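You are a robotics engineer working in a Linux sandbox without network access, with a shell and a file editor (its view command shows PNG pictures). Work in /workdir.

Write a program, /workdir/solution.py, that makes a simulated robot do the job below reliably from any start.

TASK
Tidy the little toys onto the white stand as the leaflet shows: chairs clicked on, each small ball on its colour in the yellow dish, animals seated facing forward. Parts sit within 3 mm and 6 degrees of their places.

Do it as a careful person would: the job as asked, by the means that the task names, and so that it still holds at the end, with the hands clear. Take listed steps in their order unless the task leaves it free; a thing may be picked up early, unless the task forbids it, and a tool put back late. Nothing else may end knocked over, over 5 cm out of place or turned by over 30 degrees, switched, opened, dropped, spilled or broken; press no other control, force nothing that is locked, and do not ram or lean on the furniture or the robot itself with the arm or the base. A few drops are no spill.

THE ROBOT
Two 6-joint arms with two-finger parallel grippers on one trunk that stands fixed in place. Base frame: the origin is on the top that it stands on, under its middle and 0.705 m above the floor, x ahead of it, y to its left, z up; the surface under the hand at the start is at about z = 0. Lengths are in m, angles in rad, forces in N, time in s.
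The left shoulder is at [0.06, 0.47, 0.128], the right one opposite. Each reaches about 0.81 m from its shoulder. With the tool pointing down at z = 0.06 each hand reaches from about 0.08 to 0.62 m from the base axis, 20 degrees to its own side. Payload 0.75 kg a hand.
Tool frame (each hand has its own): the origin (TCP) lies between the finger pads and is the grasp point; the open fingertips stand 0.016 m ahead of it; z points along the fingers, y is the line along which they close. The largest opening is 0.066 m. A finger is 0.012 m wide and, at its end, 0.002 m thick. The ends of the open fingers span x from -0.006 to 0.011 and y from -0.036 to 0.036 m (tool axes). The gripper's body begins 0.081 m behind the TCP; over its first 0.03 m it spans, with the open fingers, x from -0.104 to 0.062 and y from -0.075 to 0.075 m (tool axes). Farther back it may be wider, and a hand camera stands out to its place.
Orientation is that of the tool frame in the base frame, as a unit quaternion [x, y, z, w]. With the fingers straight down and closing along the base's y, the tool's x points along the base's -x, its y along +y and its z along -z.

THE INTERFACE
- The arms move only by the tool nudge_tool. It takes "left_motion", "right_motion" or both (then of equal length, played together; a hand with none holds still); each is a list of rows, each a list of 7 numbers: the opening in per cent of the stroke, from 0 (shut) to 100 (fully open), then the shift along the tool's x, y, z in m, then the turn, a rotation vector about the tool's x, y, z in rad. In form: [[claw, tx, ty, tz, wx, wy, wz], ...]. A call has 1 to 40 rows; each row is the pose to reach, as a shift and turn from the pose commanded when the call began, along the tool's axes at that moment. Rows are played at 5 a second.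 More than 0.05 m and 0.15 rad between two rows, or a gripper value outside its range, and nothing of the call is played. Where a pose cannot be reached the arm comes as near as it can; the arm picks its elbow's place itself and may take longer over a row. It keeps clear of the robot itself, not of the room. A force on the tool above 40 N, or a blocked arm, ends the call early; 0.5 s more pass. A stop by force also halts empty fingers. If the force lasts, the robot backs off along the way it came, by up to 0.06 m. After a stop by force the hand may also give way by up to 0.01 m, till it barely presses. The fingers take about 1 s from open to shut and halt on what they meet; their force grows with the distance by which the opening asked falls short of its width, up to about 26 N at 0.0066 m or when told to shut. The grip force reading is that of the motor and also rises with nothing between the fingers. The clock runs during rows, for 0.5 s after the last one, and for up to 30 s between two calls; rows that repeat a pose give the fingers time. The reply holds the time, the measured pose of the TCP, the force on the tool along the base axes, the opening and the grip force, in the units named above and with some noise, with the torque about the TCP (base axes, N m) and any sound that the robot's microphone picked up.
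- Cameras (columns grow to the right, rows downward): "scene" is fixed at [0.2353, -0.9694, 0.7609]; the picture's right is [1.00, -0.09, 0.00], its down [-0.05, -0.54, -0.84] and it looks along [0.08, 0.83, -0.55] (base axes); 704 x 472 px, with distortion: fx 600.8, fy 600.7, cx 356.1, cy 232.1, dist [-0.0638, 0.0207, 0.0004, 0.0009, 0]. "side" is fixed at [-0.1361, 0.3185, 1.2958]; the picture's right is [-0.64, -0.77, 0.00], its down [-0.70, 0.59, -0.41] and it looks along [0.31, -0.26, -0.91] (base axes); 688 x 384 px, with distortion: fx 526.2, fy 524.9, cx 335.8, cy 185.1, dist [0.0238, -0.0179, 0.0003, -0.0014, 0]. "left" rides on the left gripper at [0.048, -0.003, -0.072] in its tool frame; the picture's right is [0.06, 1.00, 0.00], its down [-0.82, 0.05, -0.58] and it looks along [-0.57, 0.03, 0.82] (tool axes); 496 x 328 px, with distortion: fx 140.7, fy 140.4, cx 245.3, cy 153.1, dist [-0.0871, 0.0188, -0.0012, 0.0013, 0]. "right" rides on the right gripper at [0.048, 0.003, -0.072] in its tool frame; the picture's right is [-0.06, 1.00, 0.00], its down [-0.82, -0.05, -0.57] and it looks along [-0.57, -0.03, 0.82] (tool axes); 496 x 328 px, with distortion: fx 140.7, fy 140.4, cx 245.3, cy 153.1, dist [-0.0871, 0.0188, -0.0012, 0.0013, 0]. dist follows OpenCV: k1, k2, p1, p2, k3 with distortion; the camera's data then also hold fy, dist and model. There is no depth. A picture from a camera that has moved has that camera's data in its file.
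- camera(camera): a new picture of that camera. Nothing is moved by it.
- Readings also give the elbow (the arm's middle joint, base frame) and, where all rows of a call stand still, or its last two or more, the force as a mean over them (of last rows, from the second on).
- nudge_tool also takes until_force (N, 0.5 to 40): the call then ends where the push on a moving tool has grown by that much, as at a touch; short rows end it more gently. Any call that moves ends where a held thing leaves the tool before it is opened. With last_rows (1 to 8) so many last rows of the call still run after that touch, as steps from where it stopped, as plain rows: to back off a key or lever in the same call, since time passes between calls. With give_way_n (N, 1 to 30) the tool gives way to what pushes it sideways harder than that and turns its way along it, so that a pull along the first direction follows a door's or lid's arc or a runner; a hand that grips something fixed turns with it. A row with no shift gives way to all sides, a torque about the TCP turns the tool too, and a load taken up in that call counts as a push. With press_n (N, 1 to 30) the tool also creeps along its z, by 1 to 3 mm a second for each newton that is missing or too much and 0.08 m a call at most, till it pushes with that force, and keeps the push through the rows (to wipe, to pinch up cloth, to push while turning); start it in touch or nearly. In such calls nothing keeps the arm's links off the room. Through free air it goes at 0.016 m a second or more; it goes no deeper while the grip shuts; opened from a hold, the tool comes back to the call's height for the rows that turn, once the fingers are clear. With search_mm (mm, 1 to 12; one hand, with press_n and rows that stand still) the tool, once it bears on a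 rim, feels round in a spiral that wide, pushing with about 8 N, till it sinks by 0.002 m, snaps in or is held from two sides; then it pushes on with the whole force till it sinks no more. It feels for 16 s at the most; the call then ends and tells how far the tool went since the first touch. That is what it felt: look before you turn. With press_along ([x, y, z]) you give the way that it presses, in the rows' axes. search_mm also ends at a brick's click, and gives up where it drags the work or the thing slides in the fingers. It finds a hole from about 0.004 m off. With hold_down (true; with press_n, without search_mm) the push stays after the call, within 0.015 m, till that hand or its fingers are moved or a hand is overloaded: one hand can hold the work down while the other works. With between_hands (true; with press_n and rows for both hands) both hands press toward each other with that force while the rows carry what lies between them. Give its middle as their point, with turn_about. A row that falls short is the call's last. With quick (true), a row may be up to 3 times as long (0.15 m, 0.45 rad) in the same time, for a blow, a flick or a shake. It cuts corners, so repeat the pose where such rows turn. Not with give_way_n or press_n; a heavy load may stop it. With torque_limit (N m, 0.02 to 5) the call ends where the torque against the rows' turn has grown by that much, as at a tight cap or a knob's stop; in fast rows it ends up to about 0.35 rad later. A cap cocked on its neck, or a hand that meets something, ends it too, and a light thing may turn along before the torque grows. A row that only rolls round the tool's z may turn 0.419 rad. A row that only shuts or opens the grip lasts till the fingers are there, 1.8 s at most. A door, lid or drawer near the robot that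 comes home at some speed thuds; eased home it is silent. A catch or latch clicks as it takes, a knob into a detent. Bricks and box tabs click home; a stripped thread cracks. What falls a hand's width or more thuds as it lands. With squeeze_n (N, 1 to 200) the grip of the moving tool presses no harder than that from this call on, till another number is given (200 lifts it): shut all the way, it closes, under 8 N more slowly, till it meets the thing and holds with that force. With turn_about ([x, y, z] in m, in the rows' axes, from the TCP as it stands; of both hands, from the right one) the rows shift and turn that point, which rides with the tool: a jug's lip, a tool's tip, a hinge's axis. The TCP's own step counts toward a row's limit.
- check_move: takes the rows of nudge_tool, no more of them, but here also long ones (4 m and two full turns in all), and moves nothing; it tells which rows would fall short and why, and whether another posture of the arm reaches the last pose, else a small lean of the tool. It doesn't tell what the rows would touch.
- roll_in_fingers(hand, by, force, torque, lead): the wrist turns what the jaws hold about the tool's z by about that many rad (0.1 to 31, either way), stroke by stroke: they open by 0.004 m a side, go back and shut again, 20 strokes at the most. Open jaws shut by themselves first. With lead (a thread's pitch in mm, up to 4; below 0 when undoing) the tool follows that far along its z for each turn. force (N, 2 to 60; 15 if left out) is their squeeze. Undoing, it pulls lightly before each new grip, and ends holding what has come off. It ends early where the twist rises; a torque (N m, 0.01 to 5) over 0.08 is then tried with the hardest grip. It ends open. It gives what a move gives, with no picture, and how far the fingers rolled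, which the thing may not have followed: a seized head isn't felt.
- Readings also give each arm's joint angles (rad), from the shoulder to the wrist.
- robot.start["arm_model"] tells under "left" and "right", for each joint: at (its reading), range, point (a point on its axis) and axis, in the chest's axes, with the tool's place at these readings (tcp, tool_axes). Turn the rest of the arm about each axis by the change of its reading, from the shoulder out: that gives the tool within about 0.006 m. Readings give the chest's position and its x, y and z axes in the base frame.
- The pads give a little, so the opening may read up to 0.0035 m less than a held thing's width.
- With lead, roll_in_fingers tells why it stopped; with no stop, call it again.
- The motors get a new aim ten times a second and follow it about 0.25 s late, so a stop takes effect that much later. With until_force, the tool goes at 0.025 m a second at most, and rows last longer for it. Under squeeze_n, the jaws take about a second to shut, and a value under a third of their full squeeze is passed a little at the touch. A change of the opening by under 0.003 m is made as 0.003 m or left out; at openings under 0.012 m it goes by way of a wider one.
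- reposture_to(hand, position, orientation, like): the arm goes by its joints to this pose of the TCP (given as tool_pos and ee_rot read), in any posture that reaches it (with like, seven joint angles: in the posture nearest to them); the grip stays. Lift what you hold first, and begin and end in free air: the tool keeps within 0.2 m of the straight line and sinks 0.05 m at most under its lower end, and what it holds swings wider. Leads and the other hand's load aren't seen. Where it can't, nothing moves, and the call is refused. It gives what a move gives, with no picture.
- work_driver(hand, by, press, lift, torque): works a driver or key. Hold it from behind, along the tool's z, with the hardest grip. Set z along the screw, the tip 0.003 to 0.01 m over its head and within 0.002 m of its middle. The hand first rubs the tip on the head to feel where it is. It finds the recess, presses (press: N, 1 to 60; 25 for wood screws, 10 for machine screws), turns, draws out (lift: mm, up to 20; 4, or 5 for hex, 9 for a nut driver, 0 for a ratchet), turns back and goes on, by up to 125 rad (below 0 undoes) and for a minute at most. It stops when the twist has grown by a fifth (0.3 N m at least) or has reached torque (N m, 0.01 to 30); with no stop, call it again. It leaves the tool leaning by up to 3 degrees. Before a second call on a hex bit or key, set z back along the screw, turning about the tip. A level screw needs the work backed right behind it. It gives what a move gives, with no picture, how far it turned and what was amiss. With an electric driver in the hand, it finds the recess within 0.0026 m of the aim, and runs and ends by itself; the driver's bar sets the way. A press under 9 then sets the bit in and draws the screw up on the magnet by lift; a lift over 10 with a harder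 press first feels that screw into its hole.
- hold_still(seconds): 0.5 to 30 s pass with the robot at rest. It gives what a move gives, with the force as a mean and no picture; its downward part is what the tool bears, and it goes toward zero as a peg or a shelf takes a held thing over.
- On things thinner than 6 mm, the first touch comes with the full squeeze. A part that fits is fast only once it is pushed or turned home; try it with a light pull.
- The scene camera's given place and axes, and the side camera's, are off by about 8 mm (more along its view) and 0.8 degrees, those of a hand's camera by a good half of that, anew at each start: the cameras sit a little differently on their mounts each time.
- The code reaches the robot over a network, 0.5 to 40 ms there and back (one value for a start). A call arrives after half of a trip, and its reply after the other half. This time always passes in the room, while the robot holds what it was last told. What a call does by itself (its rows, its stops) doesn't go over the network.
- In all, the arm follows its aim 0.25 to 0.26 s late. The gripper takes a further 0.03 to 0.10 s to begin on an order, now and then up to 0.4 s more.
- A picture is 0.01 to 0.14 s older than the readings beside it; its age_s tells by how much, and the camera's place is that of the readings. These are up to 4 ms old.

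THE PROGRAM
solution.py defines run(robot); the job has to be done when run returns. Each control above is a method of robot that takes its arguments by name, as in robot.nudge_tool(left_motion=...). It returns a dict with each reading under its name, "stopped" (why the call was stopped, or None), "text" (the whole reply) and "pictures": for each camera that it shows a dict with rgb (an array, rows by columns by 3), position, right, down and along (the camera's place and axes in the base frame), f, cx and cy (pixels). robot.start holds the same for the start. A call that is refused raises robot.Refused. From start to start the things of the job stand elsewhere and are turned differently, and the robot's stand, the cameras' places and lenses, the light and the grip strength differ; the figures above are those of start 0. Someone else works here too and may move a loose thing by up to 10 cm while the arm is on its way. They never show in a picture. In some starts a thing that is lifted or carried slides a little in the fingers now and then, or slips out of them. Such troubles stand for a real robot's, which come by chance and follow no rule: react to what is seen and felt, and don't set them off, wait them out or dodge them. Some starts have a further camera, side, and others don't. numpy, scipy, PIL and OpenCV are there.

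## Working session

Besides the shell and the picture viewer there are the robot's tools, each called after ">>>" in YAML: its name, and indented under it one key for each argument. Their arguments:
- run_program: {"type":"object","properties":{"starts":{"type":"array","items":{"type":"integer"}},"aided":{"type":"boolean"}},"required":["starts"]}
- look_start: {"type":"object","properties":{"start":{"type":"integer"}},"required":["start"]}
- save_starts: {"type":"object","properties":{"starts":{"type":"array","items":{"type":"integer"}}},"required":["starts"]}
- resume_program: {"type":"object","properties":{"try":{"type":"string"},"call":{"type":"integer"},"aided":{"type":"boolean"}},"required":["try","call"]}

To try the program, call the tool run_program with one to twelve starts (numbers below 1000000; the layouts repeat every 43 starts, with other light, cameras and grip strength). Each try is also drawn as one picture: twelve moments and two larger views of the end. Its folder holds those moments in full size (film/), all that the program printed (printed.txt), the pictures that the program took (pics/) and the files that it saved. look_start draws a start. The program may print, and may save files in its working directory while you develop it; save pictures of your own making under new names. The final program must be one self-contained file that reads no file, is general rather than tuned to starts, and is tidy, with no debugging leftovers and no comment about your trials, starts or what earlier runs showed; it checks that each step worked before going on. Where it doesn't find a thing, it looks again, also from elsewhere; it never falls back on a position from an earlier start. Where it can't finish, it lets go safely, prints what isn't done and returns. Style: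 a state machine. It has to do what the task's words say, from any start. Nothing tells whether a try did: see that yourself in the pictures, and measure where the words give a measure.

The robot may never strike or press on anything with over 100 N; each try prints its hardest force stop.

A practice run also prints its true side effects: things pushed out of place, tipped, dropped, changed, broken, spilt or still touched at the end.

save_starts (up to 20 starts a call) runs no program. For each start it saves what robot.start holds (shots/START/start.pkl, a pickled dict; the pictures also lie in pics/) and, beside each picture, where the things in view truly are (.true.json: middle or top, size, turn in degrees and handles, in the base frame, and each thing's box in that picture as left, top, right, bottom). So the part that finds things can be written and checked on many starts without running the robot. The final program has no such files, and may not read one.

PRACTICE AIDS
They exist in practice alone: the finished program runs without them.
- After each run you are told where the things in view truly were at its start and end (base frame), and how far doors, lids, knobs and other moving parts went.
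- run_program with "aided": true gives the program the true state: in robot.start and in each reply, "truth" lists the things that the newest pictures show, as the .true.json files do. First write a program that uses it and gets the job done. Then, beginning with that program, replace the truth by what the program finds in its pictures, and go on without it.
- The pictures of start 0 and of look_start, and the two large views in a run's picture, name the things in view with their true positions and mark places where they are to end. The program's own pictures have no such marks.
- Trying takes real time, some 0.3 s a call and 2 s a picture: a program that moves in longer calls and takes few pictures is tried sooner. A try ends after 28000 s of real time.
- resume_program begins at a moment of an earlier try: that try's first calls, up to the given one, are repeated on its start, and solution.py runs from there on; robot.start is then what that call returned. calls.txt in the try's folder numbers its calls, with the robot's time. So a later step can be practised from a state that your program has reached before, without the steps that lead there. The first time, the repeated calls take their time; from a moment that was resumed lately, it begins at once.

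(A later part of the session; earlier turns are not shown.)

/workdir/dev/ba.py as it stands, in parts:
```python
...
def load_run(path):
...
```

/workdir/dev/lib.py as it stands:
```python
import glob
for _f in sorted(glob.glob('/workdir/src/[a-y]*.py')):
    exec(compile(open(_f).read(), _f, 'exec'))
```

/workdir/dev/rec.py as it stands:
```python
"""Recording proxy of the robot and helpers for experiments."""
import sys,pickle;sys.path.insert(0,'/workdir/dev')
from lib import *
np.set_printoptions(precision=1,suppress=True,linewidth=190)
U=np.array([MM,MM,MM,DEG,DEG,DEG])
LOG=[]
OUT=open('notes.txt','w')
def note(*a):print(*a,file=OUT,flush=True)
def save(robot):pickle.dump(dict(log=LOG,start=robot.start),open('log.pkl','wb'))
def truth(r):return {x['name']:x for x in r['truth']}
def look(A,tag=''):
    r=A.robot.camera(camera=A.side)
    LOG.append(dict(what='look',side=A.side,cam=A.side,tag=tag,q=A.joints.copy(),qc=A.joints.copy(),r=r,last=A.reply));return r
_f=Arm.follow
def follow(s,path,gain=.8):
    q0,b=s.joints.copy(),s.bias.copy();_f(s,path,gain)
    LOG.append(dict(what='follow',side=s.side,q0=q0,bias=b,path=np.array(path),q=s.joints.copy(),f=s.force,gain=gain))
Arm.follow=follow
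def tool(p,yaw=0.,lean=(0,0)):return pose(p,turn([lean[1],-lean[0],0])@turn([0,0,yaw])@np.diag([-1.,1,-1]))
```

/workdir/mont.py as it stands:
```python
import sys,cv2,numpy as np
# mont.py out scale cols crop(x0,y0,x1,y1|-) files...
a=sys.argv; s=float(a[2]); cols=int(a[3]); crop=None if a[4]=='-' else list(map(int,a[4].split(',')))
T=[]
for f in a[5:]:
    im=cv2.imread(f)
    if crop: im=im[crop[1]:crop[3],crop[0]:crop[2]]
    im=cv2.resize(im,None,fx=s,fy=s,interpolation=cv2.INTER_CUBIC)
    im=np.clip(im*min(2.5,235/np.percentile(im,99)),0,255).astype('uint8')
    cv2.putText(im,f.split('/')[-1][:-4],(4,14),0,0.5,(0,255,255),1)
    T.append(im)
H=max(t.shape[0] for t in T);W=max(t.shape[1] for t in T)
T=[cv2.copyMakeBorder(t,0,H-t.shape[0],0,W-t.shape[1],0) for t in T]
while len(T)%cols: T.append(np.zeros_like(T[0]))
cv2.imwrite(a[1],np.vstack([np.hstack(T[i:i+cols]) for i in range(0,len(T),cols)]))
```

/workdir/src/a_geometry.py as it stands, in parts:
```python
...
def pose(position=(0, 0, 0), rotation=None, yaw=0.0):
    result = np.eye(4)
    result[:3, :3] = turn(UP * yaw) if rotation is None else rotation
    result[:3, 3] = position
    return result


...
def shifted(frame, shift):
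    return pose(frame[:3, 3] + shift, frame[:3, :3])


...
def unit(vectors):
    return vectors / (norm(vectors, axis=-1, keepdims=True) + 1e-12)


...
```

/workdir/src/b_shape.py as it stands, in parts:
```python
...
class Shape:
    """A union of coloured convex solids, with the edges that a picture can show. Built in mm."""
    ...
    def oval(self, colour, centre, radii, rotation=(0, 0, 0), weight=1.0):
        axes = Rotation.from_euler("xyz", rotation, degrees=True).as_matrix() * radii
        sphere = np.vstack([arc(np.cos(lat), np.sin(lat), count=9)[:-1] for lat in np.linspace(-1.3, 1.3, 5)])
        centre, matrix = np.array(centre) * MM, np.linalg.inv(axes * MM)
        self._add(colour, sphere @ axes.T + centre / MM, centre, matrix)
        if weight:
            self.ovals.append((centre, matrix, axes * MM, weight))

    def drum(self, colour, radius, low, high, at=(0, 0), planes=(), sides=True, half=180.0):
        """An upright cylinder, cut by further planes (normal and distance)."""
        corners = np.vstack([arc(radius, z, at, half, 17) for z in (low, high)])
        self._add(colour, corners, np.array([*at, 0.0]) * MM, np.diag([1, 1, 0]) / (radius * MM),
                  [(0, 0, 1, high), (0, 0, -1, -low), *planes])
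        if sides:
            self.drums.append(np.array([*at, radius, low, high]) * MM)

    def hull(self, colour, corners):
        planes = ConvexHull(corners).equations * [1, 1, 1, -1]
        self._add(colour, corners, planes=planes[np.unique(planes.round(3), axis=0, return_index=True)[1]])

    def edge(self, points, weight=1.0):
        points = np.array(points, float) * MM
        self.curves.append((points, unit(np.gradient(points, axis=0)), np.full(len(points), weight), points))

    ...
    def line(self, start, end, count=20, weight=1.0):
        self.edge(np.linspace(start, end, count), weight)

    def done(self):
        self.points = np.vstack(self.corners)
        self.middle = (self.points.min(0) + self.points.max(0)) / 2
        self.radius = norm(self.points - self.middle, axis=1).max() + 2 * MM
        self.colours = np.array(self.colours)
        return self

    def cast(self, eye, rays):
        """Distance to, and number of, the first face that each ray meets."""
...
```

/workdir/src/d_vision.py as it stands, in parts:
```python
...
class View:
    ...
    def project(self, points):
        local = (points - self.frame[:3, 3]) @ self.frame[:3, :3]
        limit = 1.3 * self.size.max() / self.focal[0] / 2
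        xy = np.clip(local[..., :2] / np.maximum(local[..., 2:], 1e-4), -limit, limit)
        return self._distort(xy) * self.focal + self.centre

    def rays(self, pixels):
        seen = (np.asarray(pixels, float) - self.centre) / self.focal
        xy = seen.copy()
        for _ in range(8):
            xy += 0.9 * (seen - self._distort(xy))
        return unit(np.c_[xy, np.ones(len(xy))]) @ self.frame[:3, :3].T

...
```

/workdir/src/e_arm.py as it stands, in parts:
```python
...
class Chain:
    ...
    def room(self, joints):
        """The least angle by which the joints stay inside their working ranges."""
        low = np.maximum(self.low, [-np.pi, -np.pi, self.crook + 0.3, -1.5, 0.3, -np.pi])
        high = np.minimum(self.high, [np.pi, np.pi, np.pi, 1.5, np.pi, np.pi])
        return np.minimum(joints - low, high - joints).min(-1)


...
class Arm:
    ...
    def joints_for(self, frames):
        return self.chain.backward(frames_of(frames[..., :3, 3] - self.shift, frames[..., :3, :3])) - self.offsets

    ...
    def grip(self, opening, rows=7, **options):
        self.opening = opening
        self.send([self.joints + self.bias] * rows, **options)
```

```bash
cd /workdir; cat > dev/e5.py <<'EOF'
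import sys; sys.path.insert(0, '/workdir/dev')
from rec import *
def run(robot):
    L, R = Arm(robot, 'left'), Arm(robot, 'right')
    try:
        L.go(tool([0.22, 0.3, 0.25]))
        R.go(tool([0.35, -0.17, 0.22]))
        R.grip(0.066)
        n=unit(np.array([-.265,0,.193]))
        for y,v,d in ((-0.04,.22,.13),(-0.04,.22,.085),(-0.045,.2,.07),(-0.04,.22,.06),(-0.16,.22,.085),(-0.16,.22,.06),(-0.16,.3,.06)):
            c=np.array([.528+.193*v,y,.265*v])
            F=tool(c,0,(54*DEG,0))@pose([-.028,0,-d])
            q=R.joints_for(F);note(F[:3,3],R.chain.room(q))
            if R.chain.room(q)>-.1:R.go(F);look(R,'leaf')
        R.go(shifted(R.tool,[-.05,0,.08]))
    finally:
        save(robot)
EOF
cp dev/e5.py solution.py
```

```text
(no output)
```

>>> run_program:
  starts: [11]

```text
start 11: the program ran to its end; ended at 22 s after 18 calls; force stops 0; side effects: none; picture: runs/011_start11/film.png
truly, at the start (base frame, m): white toy stand middle [0.375, 0.059, 0.022], turned -95.0 degrees; little yellow dish middle [0.28, 0.375, 0.017], turned -65.0 degrees; small pink spiky ball middle [0.213, -0.204, 0.029], turned 51.0 degrees; small blue spiky ball middle [0.45, -0.129, 0.029], turned -51.0 degrees; small green spiky ball middle [0.35, -0.142, 0.03], turned -90.0 degrees; little brown bear middle [0.405, -0.203, 0.042], turned -75.0 degrees; little white rabbit middle [0.212, -0.041, 0.047], turned 166.0 degrees; little red chair middle [0.209, 0.146, 0.023], turned 165.0 degrees; little blue chair middle [0.236, 0.245, 0.028], turned -110.0 degrees; tray of little toys middle [0.35, -0.172, 0.007], turned -90.0 degrees; green stacking ring middle [0.365, -0.315, 0.009], turned -90.0 degrees; yellow stacking ring middle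 [0.5, -0.325, 0.061], turned -90.0 degrees; orange stacking ring middle [0.5, -0.325, 0.043], turned -90.0 degrees; blue stacking ring middle [0.285, -0.37, 0.009], turned -90.0 degrees; red stacking ring middle [0.5, -0.325, 0.025], turned -90.0 degrees; toy corner leaflet middle [0.624, -0.03, 0.133], turned -90.0 degrees
truly, at the end (base frame, m): white toy stand middle [0.375, 0.059, 0.022], turned -95.0 degrees; little yellow dish middle [0.28, 0.375, 0.017], turned -65.0 degrees; small pink spiky ball middle [0.213, -0.204, 0.029], turned 51.0 degrees; small blue spiky ball middle [0.45, -0.129, 0.029], turned -51.0 degrees; small green spiky ball middle [0.35, -0.142, 0.03], turned -90.0 degrees; little brown bear middle [0.405, -0.203, 0.042], turned -75.0 degrees; little white rabbit middle [0.212, -0.041, 0.047], turned 166.0 degrees; little red chair middle [0.209, 0.146, 0.023], turned 165.0 degrees; little blue chair middle [0.236, 0.245, 0.028], turned -110.0 degrees; toy corner leaflet middle [0.624, -0.03, 0.133], turned -90.0 degrees; yellow stacking ring middle [0.5, -0.325, 0.061], turned -90.0 degrees; orange stacking ring middle [0.5, -0.325, 0.043], turned -90.0 degrees; red stacking ring middle [0.5, -0.325, 0.025], turned -90.0 degrees; tray of little chairs middle [0.28, 0.325, 0.007], turned -90.0 degrees; ring stacker middle [0.5, -0.325, 0.072], turned -90.0 degrees; tray of little toys middle [0.35, -0.172, 0.007], turned -90.0 degrees
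```

```bash
cd /workdir; cat runs/011_start11/notes.txt; python mont.py v/a.png 1 3 - $(ls runs/011_start11/pics/*right.png | tail -n 6)
```

```text
[ 0.5 -0.   0.2] 0.522235955049137
[ 0.5 -0.   0.1] 0.5211132307903089
[ 0.5 -0.   0.1] 0.5014033238777859
[ 0.5 -0.   0.1] 0.49137770758565213
[ 0.5 -0.2  0.1] 0.3518507763880041
[ 0.5 -0.2  0.1] 0.33487976979416567
[ 0.6 -0.2  0.1] 0.37960879178002976
```

View /workdir/v/a.png

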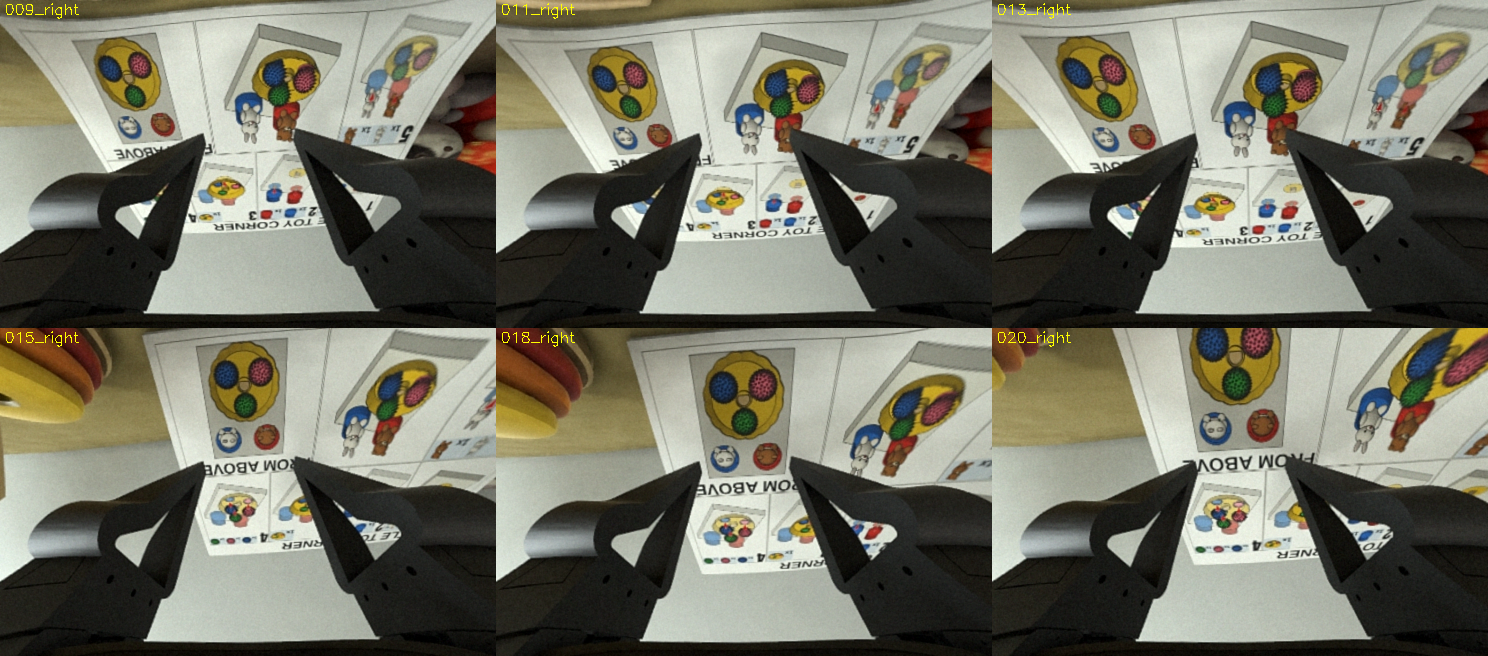

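```bash
cd /workdir; cat > t.py <<'EOF'
import sys;sys.path.insert(0,'/workdir/dev')
from calib import *
O=load_run('runs/011_start11');o=O[-2];v=o['view'];v.frame=np.eye(4)
# the drawing: an orthographic plan, so a flat shape
def flat(p):
    s=Shape();s.hull('white',box(80,105,-1,0))
    c=np.array([(-80,-105),(80,-105),(80,105),(-80,105)])
    for a,b in zip(c,np.roll(c,1,0)):s.line((*a,0),(*b,0),100)
    return s.done()
px=np.array([[794-496,349-328],[711-496,346-328],[708-496,478-328],[783-496,477-328]],float)
P=np.array([[-80,-105],[80,-105],[80,105],[-80,105]],float)
ims=[]
r=v.rays(px);H=cv2.getPerspectiveTransform(P.astype('f'),(r[:,:2]/r[:,2:]).astype('f'))
g=np.mgrid[110:20:-.1,-90:90:.1];Q=np.stack([g[1],g[0],0*g[0]+1],-1)@H.T
im=cv2.remap(o['pic']['rgb'][...,::-1].copy(),v.project(Q/Q[...,2:]).astype('f'),None,cv2.INTER_LANCZOS4)
ims=[im]
o=O[-1];v=o['view'];v.frame=np.eye(4)
A=ims[0].astype('f').mean(2)
px=np.array([[1263-992,427-328],[1216-992,429-328],[1236-992,356-328],[1239-992,383-328]],float)
im2=cv2.resize(o['pic']['rgb'][65:130,185:310,::-1][::-1,::-1],(1800,936),interpolation=cv2.INTER_LANCZOS4)
cv2.imwrite('v/a.png',np.vstack([im,im2])[::1])
EOF
python t.py
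```

```text
(no output)
```

View /workdir/v/a.png

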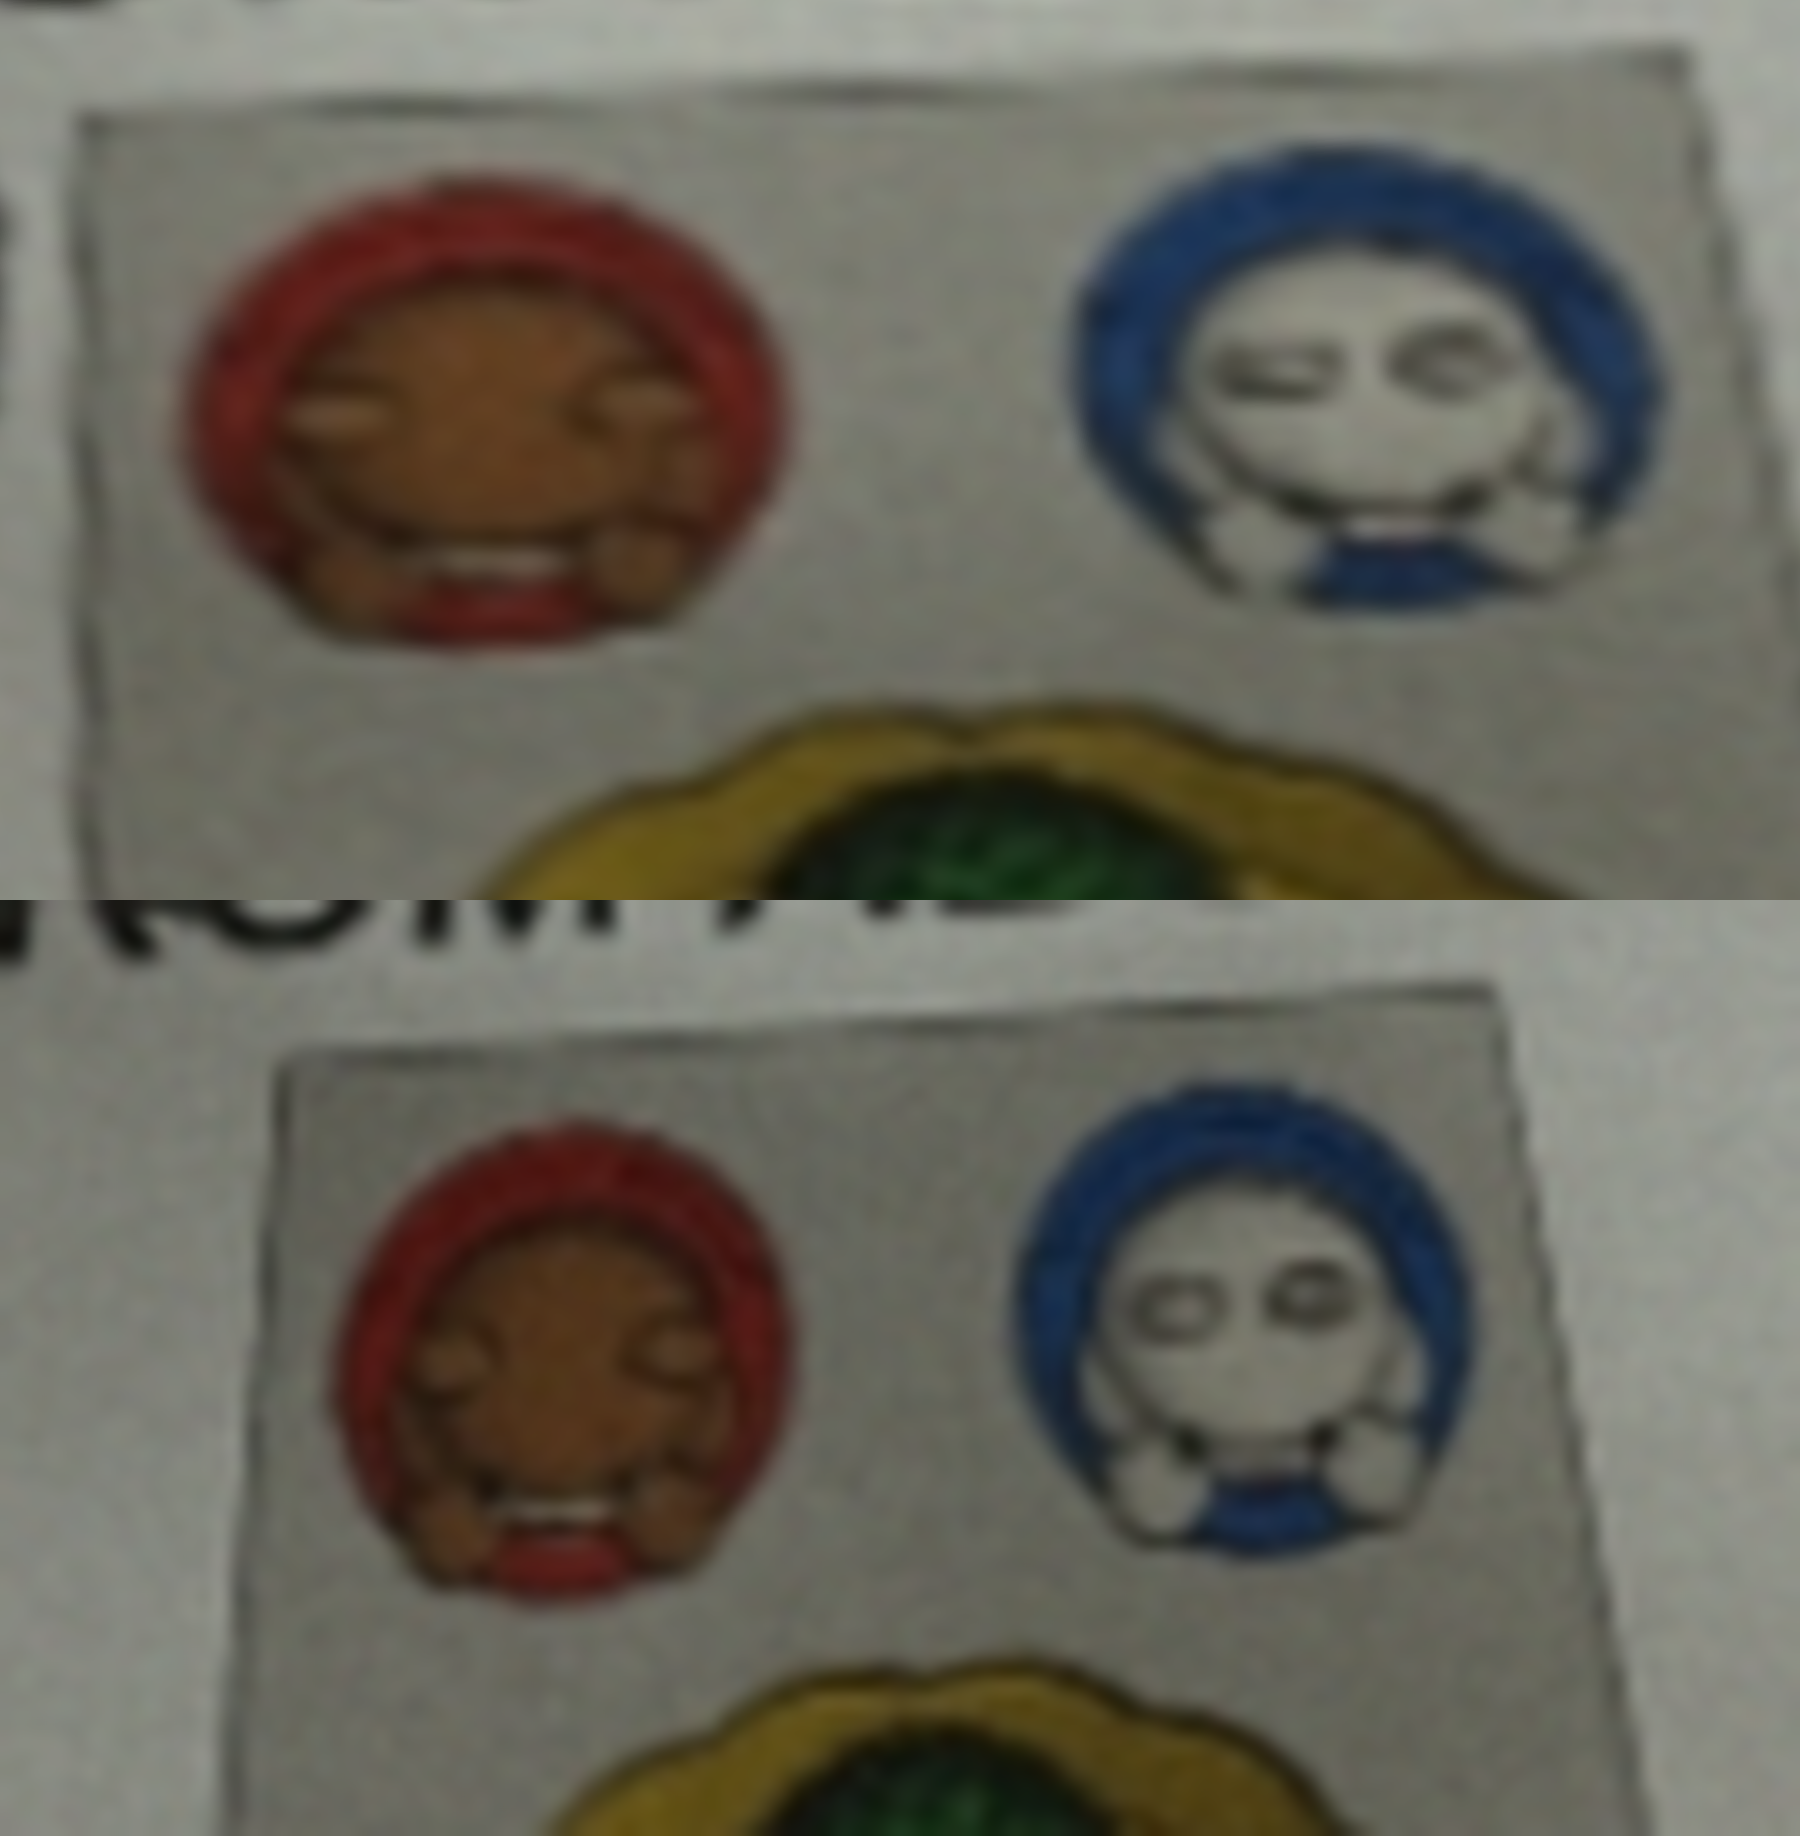

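```bash
cd /workdir; cat > src/c_models.py <<'EOF'


# ---------------------------------------------------------------- the toys and the hand
# Each toy's origin lies in the middle of its underside, and its y axis points to its back.

STAND_TOP, SEAT_TOP, CUP_RING, BALL_RADIUS = 27.4, 22.0, 37.0, 23.5
CHAIR_PEGS = {"red": (-42.0, 66.0), "blue": (42.0, 66.0)}
DISH_PEG = (0.0, -38.0)
CUPS = {colour: (CUP_RING * np.sin(angle * DEG), CUP_RING * np.cos(angle * DEG))
        for colour, angle in (("blue", 120), ("pink", -120), ("green", 0))}
SQUARE = np.array([(-1, -1), (1, -1), (1, 1), (-1, 1)])


def block(corners, low, high):
    return [(*corner, z) for corner in corners for z in (low, high)]


def stand_shape():
    shape, corners = Shape(), SQUARE * (80, 105)
    shape.hull("white", block(corners, 0, 25.9))
    for a, b in zip(corners, np.roll(corners, 1, 0)):
        for z, weight in ((25.9, 1.0), (0.3, 0.3)):
            shape.line((*(a + 0.03 * (b - a)), z), (*(b + 0.03 * (a - b)), z), 110, weight)
    for colour, at, radius in (*[(colour, at, 21.7) for colour, at in CHAIR_PEGS.items()], ("yellow", DISH_PEG, 29.7)):
        shape.drum(colour, radius, STAND_TOP - 1, STAND_TOP, at, sides=False)
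        shape.edge(arc(radius, STAND_TOP, at))
    for at in CHAIR_PEGS.values():
        corners = 6 * SQUARE + at
        shape.hull("wood", block(corners, STAND_TOP, 38.1))
        for a, b in zip(corners, np.roll(corners, 1, 0)):
            shape.line((*a, STAND_TOP + 1), (*a, 37), 8, 0.5)
            for z, weight in ((38.1, 0.5), (STAND_TOP, 0.3)):
                shape.line((*(a + 0.15 * (b - a)), z), (*(b + 0.15 * (a - b)), z), 10, weight)
    shape.drum("wood", 10, STAND_TOP, 42.7, DISH_PEG, [(0, -1, 0, 6 - DISH_PEG[1])])
    shape.edge(arc(10, 42.7, DISH_PEG, 125, 40), 0.5)
    shape.line((-7, DISH_PEG[1] - 6, 42.7), (7, DISH_PEG[1] - 6, 42.7), 10, 0.5)
    return shape.done()


def chair_shape(colour):
    shape, outer, inner, top, half = Shape(), 27.8, 23.8, 45.9, 68.8
    shape.drum(colour, outer, 0, SEAT_TOP)
    cuts = np.linspace(-half, half, 11) * DEG
    for a, b in zip(cuts, cuts[1:]):
        planes = [(-np.sin((a + b) / 2), -np.cos((a + b) / 2), 0, 0.07 - inner),
                  (-np.cos(a - 0.002), np.sin(a - 0.002), 0, 0), (np.cos(b + 0.002), -np.sin(b + 0.002), 0, 0)]
        shape.drum(colour, outer, SEAT_TOP, top, planes=planes, sides=a == cuts[0], half=half)
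    shape.rim(arc(outer, 0, count=170), 1.5, -1.5)
    shape.rim(arc(outer, SEAT_TOP, half=178 - half) * [1, -1, 1], 1.6, 1.6)
    shape.rim(arc(outer, top, half=half - 2, count=80), 0.55, 0.55)
    shape.rim(arc(inner, top, half=half - 2, count=70), -0.55, 0.55)
    for end in arc(1, 0, half=half, count=2):
        for radius in (inner, outer):
            shape.line(end * radius + UP * (SEAT_TOP + 1), end * radius + UP * (top - 2))
        shape.line(end * (inner + 1) + UP * top, end * (outer - 1) + UP * top, 3)
    return shape.done()


def dish_shape():
    shape, floor, cup, hub = Shape(), 4.4, 8.8, 16.0
    shape.drum("yellow", 56, 0, floor, sides=False)
    scallops = 65.6 + 2.26 * abs(np.sin(np.linspace(0, 16 * np.pi, 321)))
    rim = arc(1, 0, count=321) * scallops[:, None] + UP * 23.2
    shape.edge(rim)
    for first in range(0, 320, 20):
        ends = unit(rim[[first, first + 20]] * [1, 1, 0])
        shape.hull("yellow", np.vstack([rim[first:first + 21:5], 56 * ends, 53 * ends + UP * floor]))
    for colour, at in CUPS.items():
        shape.drum(colour, 15.85, floor, cup, at, sides=False)
        for z in (floor, cup):
            shape.edge(arc(15.85, z, at, count=100))
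    shape.drum("yellow", 13.2, floor, hub)
    shape.edge(arc(13.2, hub, count=70), 0.6)
    shape.drum("any", 10, hub - 1, hub + 0.05, planes=[(0, -1, 0, 6)], sides=False)
    shape.edge(arc(10, hub, half=122, count=50), 0.6)
    shape.line((-7, -6, hub), (7, -6, hub), 12, 0.6)
    return shape.done()


def ball_shape(colour):
    """A ball's origin is its centre."""
    shape = Shape()
    shape.oval(colour, (0, 0, 0), [BALL_RADIUS] * 3)
    return shape.done()


def animal_shape(fur, features):
    """Ovals by colour, centre, radii and turn; those off the middle come in pairs."""
    shape = Shape()
    for colour, centre, radii, (pitch, roll, yaw) in [
            (fur, (0, 5, 18.1), (19.1, 16.5, 23.3), (0, 0, 0)),
            (fur, (0, 3.2, 53.3), (18.4, 16.3, 16), (0, 0, 0)),
            (fur, (16.3, -2.7, 26.1), (5.6, 7.6, 11.1), (-16.6, 3.8, 6.2)),
            (fur, (11.5, -10.5, 7), (7.6, 11.5, 6.9), (1.7, 1.5, 13.8)),
            ("black", (8.1, -12.3, 57.9), (1.6, 1.8, 1.6), (0, 0, 0)), *features]:
        for side in (1, -1) if centre[0] else (1,):
            shape.oval(colour, np.multiply(centre, (side, 1, 1)), radii, (pitch, side * roll, side * yaw))
    return shape.done()


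BEAR = [("brown", (13.9, 3.5, 67.8), (6.1, 3.7, 6), (0, 0, 0)),
        ("any", (0, -12, 49.2), (7.9, 4.8, 5.6), (0, 0, 0)),
        ("black", (0, -16.6, 51.4), (2.1, 1.8, 1.3), (0, 0, 0)),
        ("any", (0, -8, 20.6), (10.5, 3.6, 14.8), (0, 0, 0))]
RABBIT = [("white", (8.6, 4.4, 79.7), (5.3, 3.5, 15.5), (0, 8.1, 0)),
          ("white", (0, -12.9, 50.1), (7.6, 3.6, 3.1), (0, 0, 0)),
          ("pink", (0, -16.9, 51.3), (2.2, 1.8, 1.4), (0, 0, 0)),
          ("pink", (8.4, 2.1, 77.9), (3.3, 1.5, 11.1), (3.7, 7.4, 0))]


def finger_shape(gap):
    """Both fingers in the tool's frame."""
    shape = Shape()
    for side in (-1, 1):
        def place(points):
            return (np.array(points, float) + (0, gap / MM / 2, 0)) * (1, side, 1)

        tip = place([(8.6, 0, 16.5), (8.6, 1.5, 16.5), (-1.4, 0, 16.5), (-1.4, 1.5, 16.5)])
        root = place([(24, 4, -44), (19.6, 26.25, -39), (-27.6, 7.4, -56), (-27.6, 24, -56), (15, 9, -60), (15, 24, -60)])
        shape.hull("black", np.vstack([tip, root]))
        knuckle = [(22, 4, -40), (28, 5, -47), (28, 8, -55), (21, 9, -60), (20, 10, -80), (-24, 10, -80), (-24, 10, -58)]
        shape.hull("black", place(knuckle + [(x, 25, z) for x, _, z in knuckle]))
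        for a, b in zip(tip[:3], root):
            shape.line(a + 0.03 * (b - a), a + 0.85 * (b - a), 70)
        shape.line(tip[0] + 0.15 * (tip[2] - tip[0]), tip[0] + 0.85 * (tip[2] - tip[0]), 8, 3)
    return shape.done()
EOF
cat > m_leaf.py <<'EOF'
import sys;sys.path.insert(0,'/workdir/dev')
from calib import *
from scipy.optimize import minimize
O=load_run('runs/011_start11')
R=.25;g=np.mgrid[-40:40:R,-40:40:R];XY=np.stack([g[1],g[0]],-1).reshape(-1,2)*MM
def top(shape):
    eye=np.array([0,0,20.]);d,f=shape.cast(eye,unit(np.c_[XY,0*XY[:,0]]-eye));return (20-d).reshape(g[0].shape),np.where(f<0,-1,shape.colours[f//FACES]).reshape(g[0].shape)
def lines(z):
    z=np.maximum(z,-.03).astype('f');return ((cv2.dilate(z,np.ones((3,3)))-cv2.erode(z,np.ones((3,3))))>.005).astype('f')
cz,cc=top(chair_shape('blue'));res=[]
for k,cen in((-1,[(224,101),(271,99)]),(-2,[(229,131),(271,129)]),(-3,[(229,111),(267,109)])):
  o=O[k];rgb=o['pic']['rgb'].astype('f');s0=norm(np.subtract(*cen))/84
  for c,sh in zip(cen,(animal_shape('white',RABBIT),animal_shape('brown',BEAR))):
    az,ac=top(sh);layers=np.stack([ac>=0,ac==BLACK,(ac==ANY)|(ac==COLOUR['pink']),lines(az)],-1).astype('f');cl=lines(cz)
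    v,u=np.mgrid[-22:23,-22:23];m=np.hypot(u,v)<33*s0;u,v=u[m].astype('f'),v[m].astype('f');Y=rgb[(v+c[1]).astype(int),(u+c[0]).astype(int)]
    def r(x,show=False):
        L=cv2.warpAffine(layers,np.array([[1,0,x[9]/R],[0,1,x[8]/R]]),layers.shape[:2]);a=L[...,0]
        B=np.dstack([(cc>=0)*(1-a),cl*(1-a),L]).astype('f');B=cv2.GaussianBlur(B,(0,0),x[10]/R)
        w=1+.01*(x[6]*u+x[7]*v);X=(-(1+.1*x[0])*u+.1*x[1]*v)/w/s0+x[2];Yy=(.1*x[3]*u+(1+.1*x[4])*v)/w/s0+x[5]
        from scipy.ndimage import map_coordinates
        A=np.stack([map_coordinates(B[...,j],[(Yy+40)/R,(X+40)/R],order=1,mode='nearest') for j in range(6)]+[1+0*u,u,v],1)
        return np.r_[(A@np.linalg.lstsq(A,Y,rcond=None)[0]-Y).ravel(),(x[1]-x[3])*5,(x[6:8]-[0,pv])*300]
    pv=-.25
    s=least_squares(r,np.r_[np.zeros(8),-2,0,1.5],diff_step=None,x_scale=1,jac=lambda x:np.stack([(r(x+.06*e)-r(x-.06*e))/.12 for e in np.eye(11)],1),max_nfev=25)
    print(k,'rms %.1f'%np.sqrt(np.mean(s.fun**2)),np.array2string(s.x,precision=2))
EOF
python m_leaf.py
```

```text
-1 rms 7.8 [ 0.04  1.16 -1.66  0.8  -0.31 -0.09 -0.01 -0.34 -3.69  0.36  1.55]
-1 rms 5.0 [-0.06 -0.32 -1.46  0.45 -0.4   2.12  0.01 -0.22 -3.72  0.32  1.31]
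-2 rms 8.8 [ 0.05  1.06 -0.96  0.66  0.47 -0.19 -0.01 -0.35 -3.65  0.38  1.72]
-2 rms 5.6 [-0.12 -0.43 -0.32  0.55  0.32  0.78  0.03 -0.28 -4.06  0.46  1.45]
-3 rms 8.7 [ 0.04  1.15 -1.74  0.94 -0.07 -2.43 -0.05 -0.29 -3.7   0.43  1.79]
-3 rms 5.3 [-0.06 -0.03 -1.86  0.75 -0.08 -0.04 -0.   -0.24 -3.77  0.39  1.56]
```

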